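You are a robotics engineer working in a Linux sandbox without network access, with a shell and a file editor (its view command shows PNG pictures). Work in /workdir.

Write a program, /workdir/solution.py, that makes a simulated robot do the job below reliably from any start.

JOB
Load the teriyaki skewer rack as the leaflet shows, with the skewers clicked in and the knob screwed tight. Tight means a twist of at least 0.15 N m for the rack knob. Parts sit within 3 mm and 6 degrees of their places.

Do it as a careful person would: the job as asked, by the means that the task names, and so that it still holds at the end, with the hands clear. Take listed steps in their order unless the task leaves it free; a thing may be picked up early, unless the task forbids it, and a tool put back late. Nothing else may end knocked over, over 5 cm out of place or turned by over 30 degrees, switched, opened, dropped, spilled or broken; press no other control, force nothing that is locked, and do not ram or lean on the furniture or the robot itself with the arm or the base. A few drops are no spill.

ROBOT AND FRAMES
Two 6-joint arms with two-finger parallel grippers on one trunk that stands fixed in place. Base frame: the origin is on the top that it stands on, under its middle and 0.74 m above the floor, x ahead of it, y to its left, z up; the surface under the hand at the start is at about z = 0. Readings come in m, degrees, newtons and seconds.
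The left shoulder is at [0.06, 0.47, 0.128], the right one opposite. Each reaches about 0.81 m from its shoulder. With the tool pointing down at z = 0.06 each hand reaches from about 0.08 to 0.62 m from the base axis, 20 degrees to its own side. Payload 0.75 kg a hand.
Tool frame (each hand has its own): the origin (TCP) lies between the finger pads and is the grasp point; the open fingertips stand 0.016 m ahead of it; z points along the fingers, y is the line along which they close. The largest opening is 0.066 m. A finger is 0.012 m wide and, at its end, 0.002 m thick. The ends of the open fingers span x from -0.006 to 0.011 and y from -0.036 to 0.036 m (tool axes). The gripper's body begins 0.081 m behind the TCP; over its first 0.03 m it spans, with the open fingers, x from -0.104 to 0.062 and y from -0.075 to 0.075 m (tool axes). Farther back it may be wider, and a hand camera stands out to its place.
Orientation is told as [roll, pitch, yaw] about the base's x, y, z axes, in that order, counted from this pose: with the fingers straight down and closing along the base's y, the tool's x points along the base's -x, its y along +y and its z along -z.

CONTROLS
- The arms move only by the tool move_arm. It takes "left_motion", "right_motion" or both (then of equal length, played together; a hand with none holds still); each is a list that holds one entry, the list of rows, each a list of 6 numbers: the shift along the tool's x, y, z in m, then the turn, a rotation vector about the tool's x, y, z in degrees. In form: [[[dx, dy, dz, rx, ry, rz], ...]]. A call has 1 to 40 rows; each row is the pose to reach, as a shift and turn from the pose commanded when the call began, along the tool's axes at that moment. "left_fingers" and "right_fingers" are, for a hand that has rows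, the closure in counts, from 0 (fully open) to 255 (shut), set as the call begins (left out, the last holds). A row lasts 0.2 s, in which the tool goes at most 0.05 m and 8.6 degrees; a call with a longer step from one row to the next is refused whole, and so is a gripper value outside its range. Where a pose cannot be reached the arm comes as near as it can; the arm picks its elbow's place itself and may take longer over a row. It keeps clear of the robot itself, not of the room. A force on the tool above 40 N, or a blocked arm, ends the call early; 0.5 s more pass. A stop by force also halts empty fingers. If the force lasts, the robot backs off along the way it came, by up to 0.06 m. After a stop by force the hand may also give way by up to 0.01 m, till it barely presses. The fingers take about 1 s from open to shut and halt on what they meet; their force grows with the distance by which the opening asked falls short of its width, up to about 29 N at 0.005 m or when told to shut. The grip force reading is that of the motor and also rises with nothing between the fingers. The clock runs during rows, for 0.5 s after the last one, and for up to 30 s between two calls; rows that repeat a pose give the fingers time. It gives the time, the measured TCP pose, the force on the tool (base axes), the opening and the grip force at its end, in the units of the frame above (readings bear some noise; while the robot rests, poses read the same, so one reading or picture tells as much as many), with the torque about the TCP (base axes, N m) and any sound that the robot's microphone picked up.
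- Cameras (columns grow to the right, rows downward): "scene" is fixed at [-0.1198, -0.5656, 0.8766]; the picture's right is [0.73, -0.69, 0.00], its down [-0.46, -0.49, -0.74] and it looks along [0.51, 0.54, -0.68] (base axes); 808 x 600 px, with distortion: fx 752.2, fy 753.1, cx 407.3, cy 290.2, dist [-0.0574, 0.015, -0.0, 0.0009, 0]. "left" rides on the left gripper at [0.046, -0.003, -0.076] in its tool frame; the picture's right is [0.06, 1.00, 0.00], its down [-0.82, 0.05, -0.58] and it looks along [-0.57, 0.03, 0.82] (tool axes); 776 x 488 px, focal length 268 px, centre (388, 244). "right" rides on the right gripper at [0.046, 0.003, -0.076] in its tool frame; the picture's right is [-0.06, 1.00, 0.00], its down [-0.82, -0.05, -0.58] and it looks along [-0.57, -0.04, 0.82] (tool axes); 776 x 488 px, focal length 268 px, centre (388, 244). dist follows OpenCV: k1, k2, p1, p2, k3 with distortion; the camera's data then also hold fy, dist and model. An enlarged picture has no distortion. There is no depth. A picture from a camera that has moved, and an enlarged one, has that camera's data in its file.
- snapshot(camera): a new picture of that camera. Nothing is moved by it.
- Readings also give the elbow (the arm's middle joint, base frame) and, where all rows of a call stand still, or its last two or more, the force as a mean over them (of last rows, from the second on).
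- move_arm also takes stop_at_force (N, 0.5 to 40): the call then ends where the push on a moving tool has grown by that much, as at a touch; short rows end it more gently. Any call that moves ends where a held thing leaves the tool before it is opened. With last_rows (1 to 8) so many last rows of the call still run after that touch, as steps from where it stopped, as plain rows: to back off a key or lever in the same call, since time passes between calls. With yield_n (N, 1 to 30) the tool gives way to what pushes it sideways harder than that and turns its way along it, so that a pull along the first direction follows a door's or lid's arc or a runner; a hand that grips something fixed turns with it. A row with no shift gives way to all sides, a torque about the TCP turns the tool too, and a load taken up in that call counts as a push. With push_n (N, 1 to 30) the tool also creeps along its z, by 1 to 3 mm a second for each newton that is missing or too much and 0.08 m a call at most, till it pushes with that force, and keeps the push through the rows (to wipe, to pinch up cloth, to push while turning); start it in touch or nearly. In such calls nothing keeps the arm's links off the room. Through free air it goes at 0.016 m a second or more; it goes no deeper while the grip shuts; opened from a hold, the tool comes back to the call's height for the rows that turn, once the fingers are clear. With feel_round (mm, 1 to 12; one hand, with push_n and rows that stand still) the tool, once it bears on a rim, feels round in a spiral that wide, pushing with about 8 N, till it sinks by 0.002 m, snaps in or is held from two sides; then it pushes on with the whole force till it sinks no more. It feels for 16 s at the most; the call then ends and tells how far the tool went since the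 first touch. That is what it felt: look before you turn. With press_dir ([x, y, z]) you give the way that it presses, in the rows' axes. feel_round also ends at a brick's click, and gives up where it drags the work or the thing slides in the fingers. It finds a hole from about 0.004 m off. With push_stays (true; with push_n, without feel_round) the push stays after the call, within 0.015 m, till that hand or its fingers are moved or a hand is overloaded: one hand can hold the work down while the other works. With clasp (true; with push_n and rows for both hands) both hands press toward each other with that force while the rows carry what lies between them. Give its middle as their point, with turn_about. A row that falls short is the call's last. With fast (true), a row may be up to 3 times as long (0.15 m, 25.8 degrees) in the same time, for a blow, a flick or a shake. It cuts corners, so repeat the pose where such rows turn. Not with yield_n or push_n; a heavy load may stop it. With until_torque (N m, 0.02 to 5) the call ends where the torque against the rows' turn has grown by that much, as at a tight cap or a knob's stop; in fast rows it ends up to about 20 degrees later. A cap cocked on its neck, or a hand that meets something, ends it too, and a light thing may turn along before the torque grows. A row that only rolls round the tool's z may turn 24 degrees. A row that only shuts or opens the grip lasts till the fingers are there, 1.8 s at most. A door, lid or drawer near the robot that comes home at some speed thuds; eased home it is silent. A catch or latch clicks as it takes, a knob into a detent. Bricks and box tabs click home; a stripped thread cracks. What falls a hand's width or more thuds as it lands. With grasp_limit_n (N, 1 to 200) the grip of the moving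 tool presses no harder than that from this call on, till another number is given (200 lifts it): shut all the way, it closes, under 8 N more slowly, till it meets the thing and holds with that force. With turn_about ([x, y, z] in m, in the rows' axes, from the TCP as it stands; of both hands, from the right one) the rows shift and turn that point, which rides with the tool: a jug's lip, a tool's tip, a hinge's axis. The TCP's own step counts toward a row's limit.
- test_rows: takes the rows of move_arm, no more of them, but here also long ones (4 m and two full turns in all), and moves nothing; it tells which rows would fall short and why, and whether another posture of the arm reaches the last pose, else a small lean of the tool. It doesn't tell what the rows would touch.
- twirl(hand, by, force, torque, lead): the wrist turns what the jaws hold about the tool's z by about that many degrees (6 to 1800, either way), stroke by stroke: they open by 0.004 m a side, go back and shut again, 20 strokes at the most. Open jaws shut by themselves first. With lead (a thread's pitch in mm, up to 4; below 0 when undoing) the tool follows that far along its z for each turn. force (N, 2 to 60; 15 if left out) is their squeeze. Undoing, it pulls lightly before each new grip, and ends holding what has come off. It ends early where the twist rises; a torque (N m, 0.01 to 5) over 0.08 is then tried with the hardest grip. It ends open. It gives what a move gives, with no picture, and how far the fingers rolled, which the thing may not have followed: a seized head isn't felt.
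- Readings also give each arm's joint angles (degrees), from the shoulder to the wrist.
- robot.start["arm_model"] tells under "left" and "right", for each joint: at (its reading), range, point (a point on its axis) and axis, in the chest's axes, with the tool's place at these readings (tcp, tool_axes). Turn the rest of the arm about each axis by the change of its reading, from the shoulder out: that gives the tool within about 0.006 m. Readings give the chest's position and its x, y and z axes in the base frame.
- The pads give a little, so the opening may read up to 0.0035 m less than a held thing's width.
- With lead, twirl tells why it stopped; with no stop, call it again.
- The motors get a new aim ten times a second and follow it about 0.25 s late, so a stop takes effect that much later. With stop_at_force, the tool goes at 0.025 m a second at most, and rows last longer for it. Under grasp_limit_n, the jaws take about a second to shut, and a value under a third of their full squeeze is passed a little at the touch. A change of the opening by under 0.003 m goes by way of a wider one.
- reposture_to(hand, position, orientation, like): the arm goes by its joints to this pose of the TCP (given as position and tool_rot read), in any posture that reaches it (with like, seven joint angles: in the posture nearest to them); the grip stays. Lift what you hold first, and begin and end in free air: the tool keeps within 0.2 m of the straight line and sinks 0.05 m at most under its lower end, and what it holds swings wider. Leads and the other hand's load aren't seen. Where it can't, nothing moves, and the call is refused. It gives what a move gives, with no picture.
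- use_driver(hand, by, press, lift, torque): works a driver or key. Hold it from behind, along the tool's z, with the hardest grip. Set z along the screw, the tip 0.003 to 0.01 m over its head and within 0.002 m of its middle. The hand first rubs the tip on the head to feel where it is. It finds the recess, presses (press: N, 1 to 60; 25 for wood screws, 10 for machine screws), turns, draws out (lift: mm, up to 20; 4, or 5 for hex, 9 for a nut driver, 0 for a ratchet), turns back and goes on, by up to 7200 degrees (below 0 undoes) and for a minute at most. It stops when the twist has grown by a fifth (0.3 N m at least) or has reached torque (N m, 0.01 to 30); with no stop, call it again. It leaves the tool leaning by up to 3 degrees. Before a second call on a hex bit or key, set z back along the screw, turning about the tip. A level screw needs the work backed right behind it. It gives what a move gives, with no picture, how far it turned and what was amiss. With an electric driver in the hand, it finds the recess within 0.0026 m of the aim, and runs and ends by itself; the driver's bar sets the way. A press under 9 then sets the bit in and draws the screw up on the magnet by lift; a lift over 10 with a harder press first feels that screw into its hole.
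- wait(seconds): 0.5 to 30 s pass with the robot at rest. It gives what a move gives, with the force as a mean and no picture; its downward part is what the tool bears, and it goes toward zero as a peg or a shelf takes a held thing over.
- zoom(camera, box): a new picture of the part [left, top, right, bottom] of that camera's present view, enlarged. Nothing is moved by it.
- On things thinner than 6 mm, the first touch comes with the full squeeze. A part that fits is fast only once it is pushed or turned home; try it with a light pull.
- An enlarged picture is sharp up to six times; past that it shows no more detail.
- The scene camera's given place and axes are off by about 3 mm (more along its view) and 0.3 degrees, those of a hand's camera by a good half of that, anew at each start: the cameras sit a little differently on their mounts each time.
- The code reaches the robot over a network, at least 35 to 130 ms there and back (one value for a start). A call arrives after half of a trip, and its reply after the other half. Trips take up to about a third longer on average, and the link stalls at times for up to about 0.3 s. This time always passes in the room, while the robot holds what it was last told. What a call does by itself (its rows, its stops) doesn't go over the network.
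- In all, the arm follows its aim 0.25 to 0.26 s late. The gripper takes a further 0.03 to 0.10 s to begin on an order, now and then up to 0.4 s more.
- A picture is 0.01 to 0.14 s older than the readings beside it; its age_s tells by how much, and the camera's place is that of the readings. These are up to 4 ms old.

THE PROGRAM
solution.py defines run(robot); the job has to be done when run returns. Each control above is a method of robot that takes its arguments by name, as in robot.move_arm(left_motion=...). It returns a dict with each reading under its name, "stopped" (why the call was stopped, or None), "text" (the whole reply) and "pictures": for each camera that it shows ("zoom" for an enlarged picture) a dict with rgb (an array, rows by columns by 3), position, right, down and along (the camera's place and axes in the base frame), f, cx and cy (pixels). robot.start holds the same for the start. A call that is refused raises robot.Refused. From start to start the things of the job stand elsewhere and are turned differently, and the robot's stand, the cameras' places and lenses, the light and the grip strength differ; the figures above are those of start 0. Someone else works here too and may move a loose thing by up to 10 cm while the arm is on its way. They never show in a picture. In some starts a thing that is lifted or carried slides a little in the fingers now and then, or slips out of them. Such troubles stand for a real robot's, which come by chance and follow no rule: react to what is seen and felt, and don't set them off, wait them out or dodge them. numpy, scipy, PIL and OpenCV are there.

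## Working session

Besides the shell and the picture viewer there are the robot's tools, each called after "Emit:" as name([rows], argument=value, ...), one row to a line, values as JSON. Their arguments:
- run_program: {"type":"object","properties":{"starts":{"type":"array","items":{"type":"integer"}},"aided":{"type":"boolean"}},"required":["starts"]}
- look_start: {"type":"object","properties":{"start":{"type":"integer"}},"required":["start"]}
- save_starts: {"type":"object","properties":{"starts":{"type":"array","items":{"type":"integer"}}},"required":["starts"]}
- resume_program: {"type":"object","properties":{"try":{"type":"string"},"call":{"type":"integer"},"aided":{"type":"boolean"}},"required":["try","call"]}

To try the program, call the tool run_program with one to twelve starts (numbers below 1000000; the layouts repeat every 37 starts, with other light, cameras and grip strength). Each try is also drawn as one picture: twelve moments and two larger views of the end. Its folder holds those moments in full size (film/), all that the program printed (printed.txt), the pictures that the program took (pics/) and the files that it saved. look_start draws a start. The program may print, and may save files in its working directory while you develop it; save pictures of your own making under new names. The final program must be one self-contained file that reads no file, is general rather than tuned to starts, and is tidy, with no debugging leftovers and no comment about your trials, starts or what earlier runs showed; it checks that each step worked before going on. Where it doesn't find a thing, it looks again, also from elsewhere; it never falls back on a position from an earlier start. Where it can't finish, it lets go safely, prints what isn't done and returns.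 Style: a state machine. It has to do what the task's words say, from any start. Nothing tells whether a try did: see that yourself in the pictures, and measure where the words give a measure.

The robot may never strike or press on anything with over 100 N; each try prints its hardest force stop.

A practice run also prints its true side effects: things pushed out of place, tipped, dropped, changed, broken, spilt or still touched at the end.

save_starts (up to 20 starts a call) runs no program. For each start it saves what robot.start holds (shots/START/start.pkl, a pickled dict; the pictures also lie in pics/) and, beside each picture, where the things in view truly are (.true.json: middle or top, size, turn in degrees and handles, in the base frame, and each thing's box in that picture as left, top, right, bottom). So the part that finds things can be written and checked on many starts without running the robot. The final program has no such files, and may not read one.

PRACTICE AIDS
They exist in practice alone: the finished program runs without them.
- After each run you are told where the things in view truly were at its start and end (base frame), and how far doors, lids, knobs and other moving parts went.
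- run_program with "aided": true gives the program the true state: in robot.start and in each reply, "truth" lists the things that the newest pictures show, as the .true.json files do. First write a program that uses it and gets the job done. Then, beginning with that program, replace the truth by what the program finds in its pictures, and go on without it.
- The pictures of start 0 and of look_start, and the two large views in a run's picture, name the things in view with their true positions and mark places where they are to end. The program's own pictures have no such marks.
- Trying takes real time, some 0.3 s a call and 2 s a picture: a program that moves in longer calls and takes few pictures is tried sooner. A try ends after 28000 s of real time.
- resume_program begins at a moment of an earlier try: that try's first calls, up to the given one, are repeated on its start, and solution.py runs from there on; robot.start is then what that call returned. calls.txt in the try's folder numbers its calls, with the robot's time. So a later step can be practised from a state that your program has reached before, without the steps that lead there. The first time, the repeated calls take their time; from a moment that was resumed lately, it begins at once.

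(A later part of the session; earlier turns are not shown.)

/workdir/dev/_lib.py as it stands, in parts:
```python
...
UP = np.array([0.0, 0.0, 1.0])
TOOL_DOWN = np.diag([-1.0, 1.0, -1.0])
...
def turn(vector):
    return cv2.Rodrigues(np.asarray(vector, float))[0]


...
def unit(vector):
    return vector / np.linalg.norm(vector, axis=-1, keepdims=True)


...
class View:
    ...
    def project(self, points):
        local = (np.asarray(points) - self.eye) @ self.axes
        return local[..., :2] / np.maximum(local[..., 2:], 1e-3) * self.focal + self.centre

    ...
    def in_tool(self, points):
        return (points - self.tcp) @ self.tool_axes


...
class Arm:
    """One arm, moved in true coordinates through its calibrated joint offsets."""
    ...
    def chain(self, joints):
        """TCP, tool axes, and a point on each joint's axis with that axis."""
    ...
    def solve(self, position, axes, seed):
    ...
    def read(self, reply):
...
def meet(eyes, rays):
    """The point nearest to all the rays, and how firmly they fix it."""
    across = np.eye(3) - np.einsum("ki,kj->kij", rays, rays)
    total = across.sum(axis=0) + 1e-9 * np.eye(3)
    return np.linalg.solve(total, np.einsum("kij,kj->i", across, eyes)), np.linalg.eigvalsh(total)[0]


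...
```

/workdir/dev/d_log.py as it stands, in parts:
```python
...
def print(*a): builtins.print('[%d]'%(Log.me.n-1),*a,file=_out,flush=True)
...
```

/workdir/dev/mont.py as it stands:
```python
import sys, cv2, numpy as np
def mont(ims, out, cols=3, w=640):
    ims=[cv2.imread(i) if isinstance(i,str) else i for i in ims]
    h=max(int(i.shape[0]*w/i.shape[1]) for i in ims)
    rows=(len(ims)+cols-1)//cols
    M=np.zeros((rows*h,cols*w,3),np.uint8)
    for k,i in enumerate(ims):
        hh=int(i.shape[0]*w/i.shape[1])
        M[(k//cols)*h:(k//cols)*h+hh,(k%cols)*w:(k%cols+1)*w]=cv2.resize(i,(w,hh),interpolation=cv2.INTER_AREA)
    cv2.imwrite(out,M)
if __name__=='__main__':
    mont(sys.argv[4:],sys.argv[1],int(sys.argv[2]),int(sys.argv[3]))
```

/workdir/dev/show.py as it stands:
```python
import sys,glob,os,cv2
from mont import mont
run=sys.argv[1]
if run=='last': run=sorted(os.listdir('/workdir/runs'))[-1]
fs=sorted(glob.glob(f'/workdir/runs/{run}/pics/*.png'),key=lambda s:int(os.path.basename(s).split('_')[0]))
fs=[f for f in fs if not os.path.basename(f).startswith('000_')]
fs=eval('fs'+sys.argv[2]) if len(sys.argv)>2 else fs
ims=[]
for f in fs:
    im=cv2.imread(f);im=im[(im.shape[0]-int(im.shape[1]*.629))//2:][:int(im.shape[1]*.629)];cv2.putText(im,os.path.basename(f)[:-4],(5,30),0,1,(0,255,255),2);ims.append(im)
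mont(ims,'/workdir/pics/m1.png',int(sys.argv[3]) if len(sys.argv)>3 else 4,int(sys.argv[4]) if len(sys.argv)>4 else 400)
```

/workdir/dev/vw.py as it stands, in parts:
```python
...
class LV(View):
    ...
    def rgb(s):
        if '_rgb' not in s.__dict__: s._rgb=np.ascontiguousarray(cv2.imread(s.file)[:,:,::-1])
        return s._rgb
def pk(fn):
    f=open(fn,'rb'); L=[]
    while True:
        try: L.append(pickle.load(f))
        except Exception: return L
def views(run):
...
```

Emit:
resume_program(try="006_start0", call=134)

```text
start 0: the program ran to its end; ended at 264 s after 53 calls; force stops 0; side effects: none; picture: runs/007_start0/film.png
truly, at the start (base frame, m): skewer rack middle [0.361, 0.145, 0.094], turned -90.0 degrees; chicken chunk middle [0.22, 0.445, 0.02], turned 107.0 degrees; chicken chunk middle [0.241, 0.376, 0.02], turned 154.0 degrees; chicken chunk middle [0.262, 0.307, 0.02], turned -159.0 degrees; mushroom cap middle [0.25, -0.027, 0.021], turned 118.0 degrees; mushroom cap middle [0.247, -0.099, 0.021], turned 165.0 degrees; mushroom cap middle [0.243, -0.171, 0.021], turned -148.0 degrees; chicken chunk middle [0.289, 0.466, 0.02], turned 169.0 degrees; chicken chunk middle [0.31, 0.397, 0.02], turned -144.0 degrees; chicken chunk middle [0.331, 0.328, 0.02], turned -97.0 degrees; pineapple chunk middle [0.32, -0.031, 0.018], turned -180.0 degrees; pineapple chunk middle [0.317, -0.104, 0.018], turned -133.0 degrees; pineapple chunk middle [0.315, -0.176, 0.018], turned -86.0 degrees; broccoli crown middle [0.394, -0.034, 0.029], turned -149.0 degrees; broccoli crown middle [0.39, -0.106, 0.029], turned -102.0 degrees; broccoli crown middle [0.387, -0.178, 0.029], turned -55.0 degrees
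truly, at the end (base frame, m): skewer rack middle [0.361, 0.145, 0.094], turned -90.0 degrees; chicken chunk middle [0.22, 0.445, 0.02], turned 107.0 degrees; chicken chunk middle [0.241, 0.376, 0.02], turned 154.0 degrees; chicken chunk middle [0.262, 0.307, 0.02], turned -159.0 degrees; mushroom cap middle [0.25, -0.027, 0.021], turned 118.0 degrees; mushroom cap middle [0.247, -0.099, 0.021], turned 165.0 degrees; mushroom cap middle [0.243, -0.171, 0.021], turned -148.0 degrees; chicken chunk middle [0.289, 0.466, 0.02], turned 169.0 degrees; chicken chunk middle [0.31, 0.397, 0.02], turned -144.0 degrees; chicken chunk middle [0.331, 0.328, 0.02], turned -97.0 degrees; pineapple chunk middle [0.32, -0.031, 0.018], turned -180.0 degrees; pineapple chunk middle [0.317, -0.104, 0.018], turned -133.0 degrees; pineapple chunk middle [0.315, -0.176, 0.018], turned -86.0 degrees; broccoli crown middle [0.394, -0.034, 0.029], turned -149.0 degrees; broccoli crown middle [0.39, -0.106, 0.029], turned -102.0 degrees; broccoli crown middle [0.387, -0.178, 0.029], turned -55.0 degrees
```

```bash
cd /workdir/dev; cut -c1-130 ../runs/007*/out.txt; python3 show.py last [2:]
```

```text
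[9]  tcp [408.94 364.33 145.34] cmd-meas [ 0.26 -0.01 -0.14] F [-1.1 -0.3 -0.1] gap 0.0199 0.1 sag [ 0.09  0.43 -0.56  0.04 -0.92 
[11]  tcp [408.24 364.52 145.44] cmd-meas [ 0.96 -0.21 -0.24] F [-2.05  0.71 -0.18] gap 0.0031 29.7 sag [ 0.09  0.43 -0.56  0.04 -
[13]  tcp [408.18 364.62 172.74] cmd-meas [ 1.42 -0.32  7.26] F [-0.9  0.8 -4.8] gap 0.0031 29.0 sag [ 0.09  0.43 -0.56  0.04 -0.9
[14]  tcp [411.06 363.56 340.68] cmd-meas [-1.46  0.74 -0.68] F [-6.3  2.6 -6.3] gap 0.0031 28.2 sag [ 0.09  0.43 -0.56  0.04 -0.9
[20]  tcp [300.63 142.96 174.57] cmd-meas [-0.05  0.05  0.17] F [ 1.7 -2.5 -1.1] gap 0.0031 28.9 sag [ 0.45 -0.27 -0.61 -0.1  -0.5
[24] 0.172 tcp [300.93 142.47 174.66] cmd-meas [-0.43  0.63 -2.66] F [ 2.3 -3.   1.3] gap 0.0031 29.1 sag [ 0.45 -0.27 -0.61 -0.1 
[25] 0.16899999999999998 tcp [300.93 142.47 172.27] cmd-meas [-0.43  0.63 -3.27] F [ 3.8 -4.7  2.1] gap 0.0031 28.9 sag [ 0.45 -0.
[26] 0.16599999999999998 tcp [301.33 141.88 171.26] cmd-meas [-0.83  1.22 -5.26] F [ 2.3 -4.8  1.4] gap 0.0031 28.8 sag [ 0.45 -0.
[27] 0.16299999999999998 tcp [301.23 141.89 169.96] cmd-meas [-0.73  1.21 -6.96] F [ 2.6 -3.6  5.8] gap 0.0031 28.6 sag [ 0.45 -0.
[28] 0.15999999999999998 tcp [301.64 141.39 169.96] cmd-meas [-1.14  1.71 -9.96] F [ 1.4 -4.   8.9] gap 0.0031 28.9 sag [ 0.45 -0.
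[29] 0.15699999999999997 tcp [301.64 141.39 169.96] cmd-meas [ -1.14   1.71 -12.95] F [ 1.6 -3.2 10.5] gap 0.0031 29.1 sag [ 0.45 
[30] 0.15399999999999997 tcp [302.15 140.7  169.95] cmd-meas [ -1.65   2.4  -15.95] F [ 1.4 -2.4 12.1] gap 0.0031 29.1 sag [ 0.45 
[31] 0.15099999999999997 tcp [302.55 140.   169.84] cmd-meas [ -2.05   3.1  -18.84] F [ 2.5 -2.6 14.4] gap 0.0031 28.7 sag [ 0.45 
[32] 0.14799999999999996 tcp [302.96 139.61 169.63] cmd-meas [ -2.46   3.49 -21.63] F [ 1.5 -3.1 15.9] gap 0.0031 29.1 sag [ 0.45 
[33] 0.14499999999999996 tcp [303.86 138.72 168.42] cmd-meas [ -3.36   4.38 -23.42] F [ 2.  -2.5 16.5] gap 0.0031 28.7 sag [ 0.45 
[34] 0.14199999999999996 tcp [303.56 139.13 165.42] cmd-meas [ -3.06   3.97 -23.42] F [ 1.8 -0.9 17.1] gap 0.0031 28.9 sag [ 0.45 
[35] 0.13899999999999996 tcp [304.07 138.94 162.83] cmd-meas [ -3.57   4.16 -23.83] F [ 1.  -1.3 17.2] gap 0.0031 29.5 sag [ 0.45 
[36] 0.13599999999999995 tcp [304.07 139.15 158.93] cmd-meas [ -3.57   3.95 -22.93] F [ 1.5 -1.1 16.6] gap 0.0031 28.7 sag [ 0.45 
[37] 0.13299999999999995 tcp [304.68 138.26 156.43] cmd-meas [ -4.18   4.84 -23.43] F [ 1.3 -1.1 17. ] gap 0.0031 29.1 sag [ 0.45 
[38] 0.12999999999999995 tcp [304.68 138.67 153.13] cmd-meas [ -4.18   4.43 -23.13] F [ 1.1 -0.1 16.3] gap 0.0032 28.7 sag [ 0.45 
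[39] 0.12699999999999995 tcp [304.98 138.08 150.94] cmd-meas [ -4.48   5.02 -23.94] F [ 1.6 -1.5 16.7] gap 0.0031 29.3 sag [ 0.45 
[40] 0.12399999999999994 tcp [305.19 138.09 147.94] cmd-meas [ -4.69   5.01 -23.93] F [ 1.5 -1.4 16.6] gap 0.0031 29.1 sag [ 0.45 
[41] 0.12099999999999994 tcp [304.89 138.2  145.54] cmd-meas [ -4.39   4.9  -24.54] F [ 2.  -1.5 17.2] gap 0.0031 28.6 sag [ 0.45 
[45] 0.14553648766776528 tcp [299.04 146.25 148.17] cmd-meas [ 1.46 -3.15 -2.64] F [-2.3  4.  -3.3] gap 0.0034 28.7 sag [ 0.45 -0.
[46] 0.14853648766776528 tcp [299.44 145.74 150.97] cmd-meas [ 1.06 -2.64 -2.44] F [-4.3  4.  -2.3] gap 0.0034 29.2 sag [ 0.45 -0.
[47] 0.15153648766776529 tcp [299.54 145.72 153.78] cmd-meas [ 0.96 -2.62 -2.24] F [-2.8  4.  -2.5] gap 0.0034 28.9 sag [ 0.45 -0.
[48] 0.1545364876677653 tcp [299.53 145.81 155.98] cmd-meas [ 0.97 -2.71 -1.44] F [-2.2  3.6 -3.5] gap 0.0034 28.3 sag [ 0.45 -0.2
```

View /workdir/pics/m1.png

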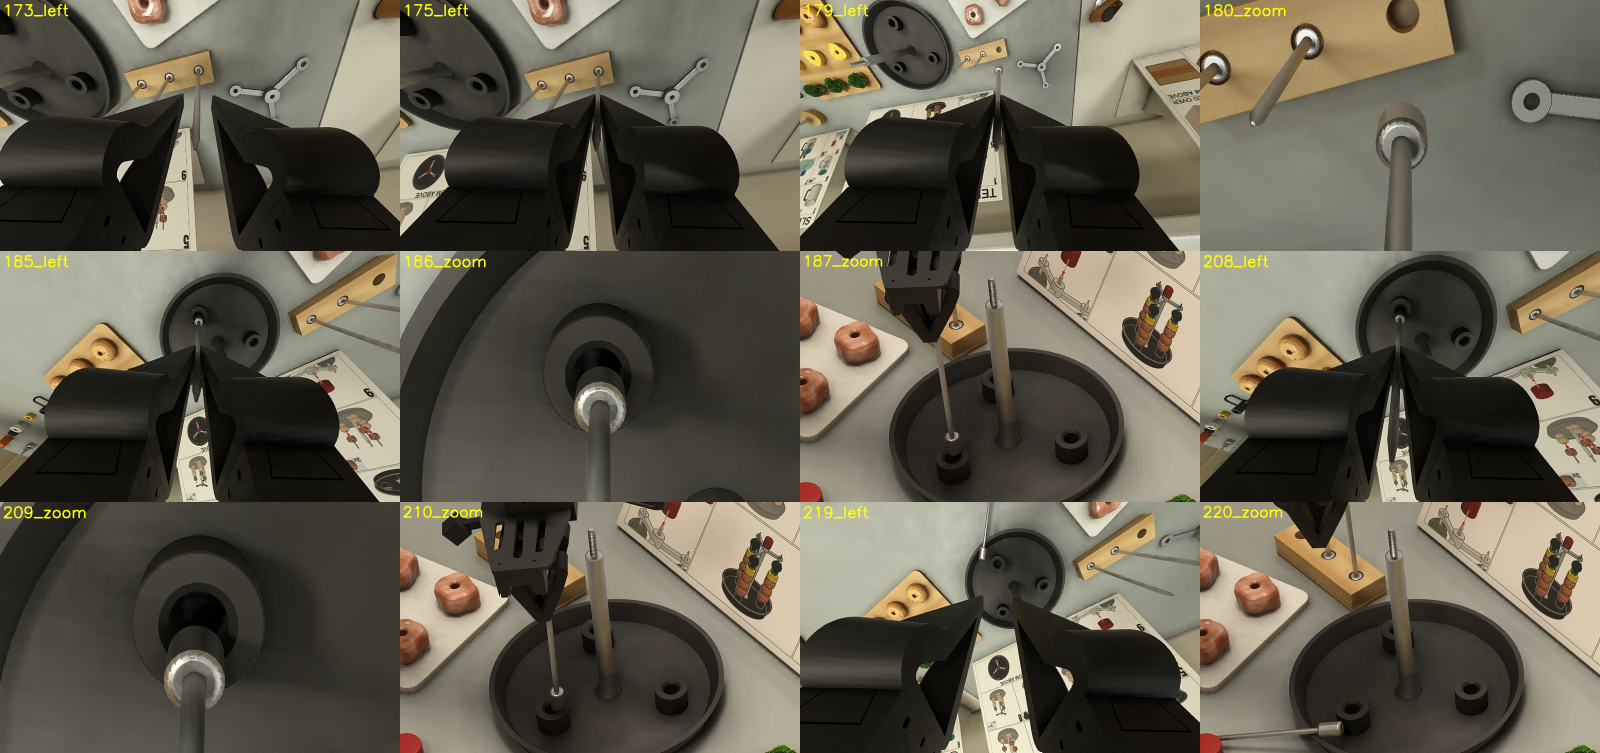

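```bash
cd /workdir/dev; cat > p2_vision.py <<'E'


# ------------------------------------------------------------------ vision

class Plan:
    """A square piece of a picture, redrawn as if it lay on a level plane seen from above."""

    def __init__(self, view, middle, half, grain, axes=np.eye(3)):
        self.middle, self.grain, self.axes = np.asarray(middle, float), grain, axes
        self.reach = int(half / grain)
        steps = np.arange(-self.reach, self.reach + 1) * grain
        self.x, self.y = np.meshgrid(steps, steps)
        pixels = view.project(self.middle + np.dstack([self.x, self.y]) @ axes[:, :2].T).astype(np.float32)
        self.seen = ((pixels > 1) & (pixels < view.size - 2)).all(axis=-1)
        self.rgb = cv2.remap(view.rgb, pixels, None, cv2.INTER_LINEAR, borderMode=cv2.BORDER_REPLICATE)
        self.rgb = self.rgb.astype(np.float32)

    def point(self, column, row):
        return self.middle + self.axes[:, :2] @ (np.array([column, row]) - self.reach) * self.grain

    def peak(self, score, within):
        """The best place on a score map within a distance of the middle, and its score."""
        allowed = np.where((np.hypot(self.x, self.y) <= within) & self.seen, score, -9.0)[1:-1, 1:-1]
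        row, column = np.add(np.unravel_index(allowed.argmax(), allowed.shape), 1)
        shifts = [np.clip((a - c) / min(2 * (a + c - 2 * b), -1e-9), -0.5, 0.5)
                  for a, b, c in (score[row, column - 1:column + 2], score[row - 1:row + 2, column])]
        return self.point(column + shifts[0], row + shifts[1]), float(allowed.max())


def slopes(image, blur):
    smooth = cv2.GaussianBlur(image, (0, 0), blur)
    return cv2.Sobel(smooth, -1, 1, 0, scale=1 / 8), cv2.Sobel(smooth, -1, 0, 1, scale=1 / 8)


def edge_field(rgb, blur=1.2, faint=2.0):
    """Edge directions as doubled angles, so that it is all one which side is the brighter."""
    gx, gy = slopes(rgb, blur)
    xx, yy, xy = (gx * gx).sum(axis=-1), (gy * gy).sum(axis=-1), (gx * gy).sum(axis=-1)
    level = cv2.dilate(xx + yy, np.ones((5, 5))) + faint ** 2
    return (xx - yy) / level, 2 * xy / level


def ring_kernel(radii, grain):
    reach = int(max(radii) / grain) + 3
    x, y = np.meshgrid(*[np.arange(-reach, reach + 1)] * 2)
    rings = [np.exp(-0.5 * ((np.hypot(x, y) - radius / grain) / 0.8) ** 2) for radius in radii]
    return sum(ring / ring.sum() for ring in rings) / len(rings), np.arctan2(y, x)


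def ring_score(plan, radii):
    """How well circular edges of these radii are met round each point, up to about 0.8."""
    weight, angle = ring_kernel(radii, plan.grain)
    first, second = edge_field(plan.rgb)
    return cv2.filter2D(first, -1, weight * np.cos(2 * angle)) + cv2.filter2D(second, -1, weight * np.sin(2 * angle))


def grain_at(view, point):
    return np.linalg.norm(point - view.eye) / view.focal


def find_rings(view, guess, radii, within, axes=np.eye(3)):
    grain = max(grain_at(view, guess), max(radii) / 70)
    plan = Plan(view, guess, within + max(radii) + 6 * grain, grain, axes)
    return plan.peak(ring_score(plan, radii), within)


def find_rod(view, foot, top, radius, within):
    """Fits the two outlines of a rod; within bounds the sideways shift of its foot and its top."""
    across = unit(np.cross(top - foot, view.eye - foot))
    grain = max(0.0001, 0.7 * grain_at(view, (foot + top) / 2))
    reach = int((max(within) + radius) / grain) + 5
    parts = np.linspace(0, 1, 80)
    points = (foot + np.outer(parts, top - foot))[:, None] + np.outer(np.arange(-reach, reach + 1) * grain, across)
    strip = cv2.remap(view.rgb, view.project(points).astype(np.float32), None, cv2.INTER_LINEAR,
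                      borderMode=cv2.BORDER_REPLICATE)
    edges = np.maximum(edge_field(strip.astype(np.float32), 1.0, 1.5)[0], 0)
    sides = [ndimage.shift(edges, (0, side * radius / grain), order=1) for side in (-1, 1)]
    both = (np.minimum(*sides) + sides[0] + sides[1]) / 3
    low, high = np.meshgrid(*[np.arange(-limit, limit + 1e-9, grain / 2) for limit in within])
    columns = reach + (low[..., None] + (high - low)[..., None] * parts) / grain
    rows = np.broadcast_to(np.arange(len(parts)), columns.shape)
    score = ndimage.map_coordinates(both, [rows, columns], order=1).mean(axis=-1)
    best = np.unravel_index(score.argmax(), score.shape)
    return foot + low[best] * across, top + high[best] * across, float(score[best])
E
python3 - <<'E'
from vw import *
V=views('006_start0')
def A(*a): return np.array(a,float)
def two(name,ids,g,radii,w=.008):
    r=[find_rings(V[i],g,radii,w) for i in ids];E=np.array([V[i].eye for i in ids]);R=unit(np.array([x[0] for x in r])-E)
    p,_=meet(E,R);print(name,p*1e3,np.linalg.norm(np.cross(p-E,R),axis=1)*1e3,np.array([x[1] for x in r]))
    v=V[ids[0]];q=find_rings(v,p,radii,.002)[0];pl=Plan(v,q,max(radii)*1.25,max(radii)/150);a,b=edge_field(pl.rgb)
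    th=np.arctan2(pl.y,pl.x);s=a*np.cos(2*th)+b*np.sin(2*th);rr=np.round(np.hypot(pl.x,pl.y)/pl.grain).astype(int)
    pr=np.bincount(rr.ravel(),s.ravel())/np.bincount(rr.ravel())
    print('    radii',[(round(i*pl.grain*1e3,2),round(float(pr[i]),2)) for i in range(8,185) if pr[i]>.2 and pr[i]==pr[i-2:i+3].max()])
two('sockA',[1,6,3,8],A(.3,.143,.0245),(.0142,.0085,.0063))
two('sockB',[7,2,3,8],A(.388,.193,.0245),(.0142,.0085,.0063))
two('sockC',[3,12,10],A(.388,.093,.0245),(.0142,.0085,.0063))
two('rim',[8,3,0,5],A(.358,.143,.0245),(.1,.096))
two('hub',[19,22],A(.478,.467,.0105),(.012,.004))
two('ring',[20,23],A(.44,.512,.002),(.0095,.004))
two('knob',[14,15],A(.19,.199,.0175),(.015,))
two('chick',[16,17],A(.239,.374,.0285),(.0043,))
two('ferr',[32,29,26],A(.409,.364,.021),(.006,.0068))
for i in (25,28,31): print(i,[ (r,round(find_rod(V[i],A(.4096,.3643,.13),A(.4096,.3643,.162),r,(.003,.003))[2],2)) for r in (.0018,.002,.0021,.0022,.0023,.0025)])
V=views('007_start0')
ims=[]
for i in (3,5):
  v=V[i]
  for r in (.005,.0055,.0058,.006,.0063):
    p,s=find_rings(v,v.tcp-[0,0,.1245],(r,),.012);print(r,v.in_tool(p)*1e3,s)
  ims.append(plan(v,p,.015,p[2],.00006))
v=V[-1];ims.append(cv2.resize(cv2.imread('../runs/007_start0/pics/220_zoom.png')[440:580,180:320],(500,500),interpolation=cv2.INTER_CUBIC))
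mont(ims,'../pics/m1.png',3,500)
E
```

```text
sockA [300.5  143.05  26.14] [0.08 0.11 0.12 0.06] [0.42 0.47 0.44 0.47]
    radii [(8.52, 0.8), (13.73, 0.79), (14.2, 0.39)]
sockB [388.22 193.2   26.66] [0.06 0.03 0.05 0.13] [0.4  0.37 0.44 0.52]
    radii [(6.34, 0.69), (13.63, 0.3)]
sockC [387.39  91.94  26.23] [0.07 0.22 0.27] [0.39 0.45 0.45]
    radii [(8.43, 0.41), (13.92, 0.48)]
rim [359.02 142.68  22.28] [0.24 0.23 0.43 0.31] [0.4  0.32 0.39 0.43]
    radii [(96.0, 0.61), (100.0, 0.44)]
hub [478.33 467.67  11.11] [0.2 0.2] [0.55 0.54]
    radii [(4.0, 0.88), (11.68, 0.82), (12.24, 0.28)]
ring [440.76 512.44   2.81] [0.21 0.21] [0.48 0.46]
    radii [(2.66, 0.22), (3.04, 0.23), (3.8, 0.43), (9.12, 0.39), (9.31, 0.36), (9.5, 0.31), (10.01, 0.26), (10.32, 0.28), (10.7, 0.23)]
knob [189.54 199.1   19.49] [0.44 0.44] [0.57 0.54]
    radii [(13.8, 0.26), (14.2, 0.26), (14.9, 0.72)]
chick [239.15 374.6   28.99] [0.26 0.26] [0.64 0.57]
    radii [(4.27, 0.4), (4.47, 0.26)]
ferr [409.41 364.59  21.61] [0.52 0.34 0.83] [0.38 0.41 0.38]
    radii [(1.99, 0.25), (3.9, 0.21), (4.53, 0.31), (5.21, 0.31), (6.03, 0.42), (6.94, 0.45)]
25 [(0.0018, 0.38), (0.002, 0.41), (0.0021, 0.55), (0.0022, 0.3), (0.0023, 0.79), (0.0025, 0.3)]
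28 [(0.0018, 0.5), (0.002, 0.84), (0.0021, 0.49), (0.0022, 0.6), (0.0023, 0.84), (0.0025, 0.3)]
31 [(0.0018, 0.8), (0.002, 0.75), (0.0021, 0.64), (0.0022, 0.44), (0.0023, 0.89), (0.0025, 0.35)]
0.005 [ -2.15  -0.32 124.5 ] 0.35410594940185547
0.0055 [ -2.64  -0.35 124.51] 0.330922931432724
0.0058 [ -2.02  -0.27 124.5 ] 0.3503698706626892
0.006 [ -2.21  -0.02 124.51] 0.5154151916503906
0.0063 [ -2.56   0.05 124.51] 0.20968079566955566
0.005 [ -2.76   0.86 124.51] 0.38810741901397705
0.0055 [ -1.61   0.02 124.5 ] 0.33916106820106506
0.0058 [ -2.    -0.23 124.5 ] 0.36287564039230347
0.006 [ -2.18  -0.03 124.5 ] 0.5577192902565002
0.0063 [ -2.53  -0.09 124.5 ] 0.26567894220352173
```

View /workdir/pics/m1.png

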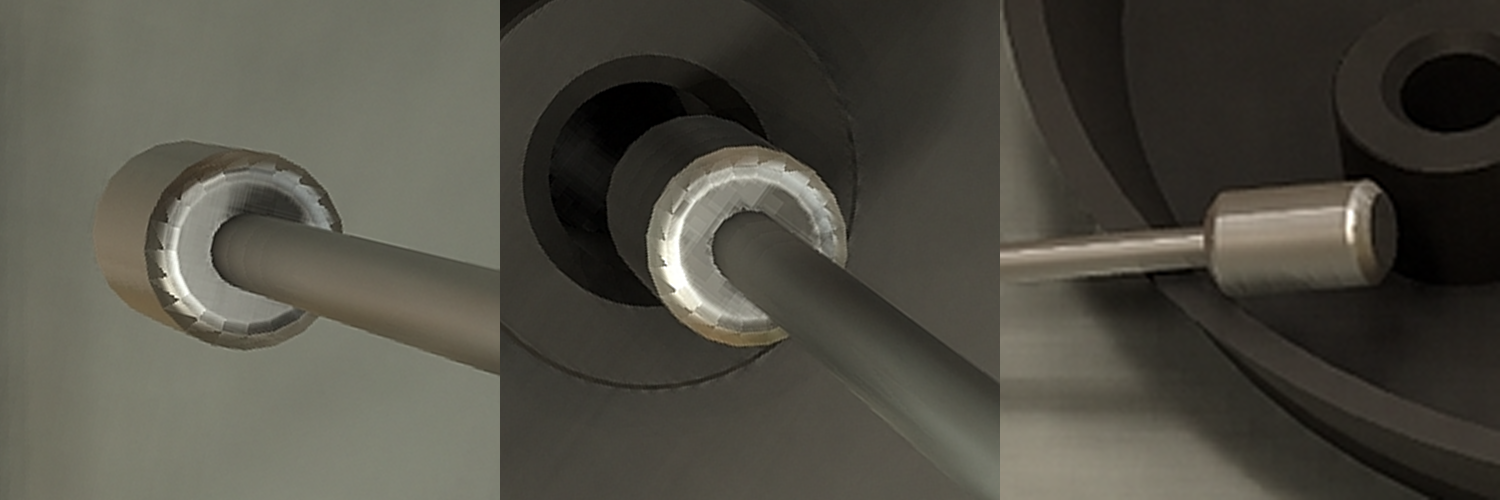

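```bash
cd /workdir/dev; cat > sagfit.py <<'E'
from vw import *
class Rb: pass
def data(run,side):
    L=pk(f'../runs/{run}/log.pkl');r=Rb();r.start=L[0][3];a=Arm(r,side)
    cp=np.array(r.start[side+'_position']);cR=TOOL_DOWN.copy();D=[];qo=a.joints
    for n,name,kw,d,dt in L:
        if side+'_motion' in kw:
            rows=np.array(kw[side+'_motion'][0]);r=rows[-1]
            if d['stopped'] or 'out of reach' in d['text']: break
            prev=[x for x in np.r_[np.zeros((1,6)),rows] if abs(x-r).max()>1e-9]
            a.read(d)
            if prev: pp=cp+cR@prev[-1][:3];pR=cR@turn(np.radians(prev[-1][3:]))
            cp=cp+cR@r[:3];cR=cR@turn(np.radians(r[3:]))
            if not prev: continue
            qc=a.solve(cp,cR,a.joints);dq=np.degrees(qc-a.solve(pp,pR,qc))
            dith=len(rows)>7 and abs(r).max()<1e-9
            s=np.where(abs(dq)>1.3,np.sign(dq),np.nan)*(0 if dith else 1)
            if dith: s=np.zeros(6)
            tcp,_,P,H=a.chain(a.joints);J=np.r_[np.cross(H,tcp-P).T,H.T]
            lev=np.array([np.einsum('ij,ij->i',H,np.cross(c-P,-UP)) for c in (P[2],P[4],tcp)])
            D.append((np.degrees(qc-a.joints),s,np.degrees(np.linalg.inv(J)[:,:3])/1e3,lev))
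    return D
runs=[(r,'left') for r in ['003_start0','003_start1','004_start1','004_start4','004_start5','005_start0','005_start1','005_start9']]+[(r,'right') for r in ['005_start0','005_start1','005_start9']]
A=[];b=[];jj=[]
for k,(r,sd) in enumerate(runs):
    for E,s,Ji,lev in data(r,sd):
        for j in range(6):
            if np.isnan(s[j]): continue
            x=np.zeros(13+3*len(runs));x[j]=s[j];x[13+3*k:16+3*k]=-Ji[j]
            if j==1: x[6:9]=lev[0,1],lev[1,1]-lev[0,1],lev[2,1]-lev[1,1]
            if j==2: x[9:11]=lev[1,2],lev[2,2]-lev[1,2]
            if j==3: x[11]=lev[2,3]
            if j==4: x[12]=lev[2,4]
            A.append(x);b.append(E[j]);jj.append(j)
A=np.array(A);b=np.array(b);jj=np.array(jj);x=np.linalg.lstsq(A,b)[0]
print('band',x[:6],'sh',x[6:9],'el',x[9:11],'w',x[11:13]);print(x[13:].reshape(-1,3).T);print([((A@x-b)[jj==j].std().round(2),(jj==j).sum()) for j in range(6)])
E
python3 sagfit.py
```

```text
band [0.31 0.47 0.52 0.18 0.13 0.34] sh [-3.32 -1.73 -1.29] el [-2.29 -0.02] w [-2.05 -2.04]
[[ 1.46 -0.19  0.56  1.34  0.74  1.01  0.58 -0.4   1.16  0.98  1.01]
 [ 1.24  0.26 -0.35 -0.36 -0.6   0.72 -0.04  0.84  2.54  0.12  0.37]
 [ 6.08  6.56  6.86  4.63  5.88  6.14  6.9   5.05  6.88  5.44  6.07]]
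[(np.float64(0.14), np.int64(243)), (np.float64(0.15), np.int64(211)), (np.float64(0.18), np.int64(232)), (np.float64(0.17), np.int64(213)), (np.float64(0.17), np.int64(224)), (np.float64(0.2), np.int64(294))]
```

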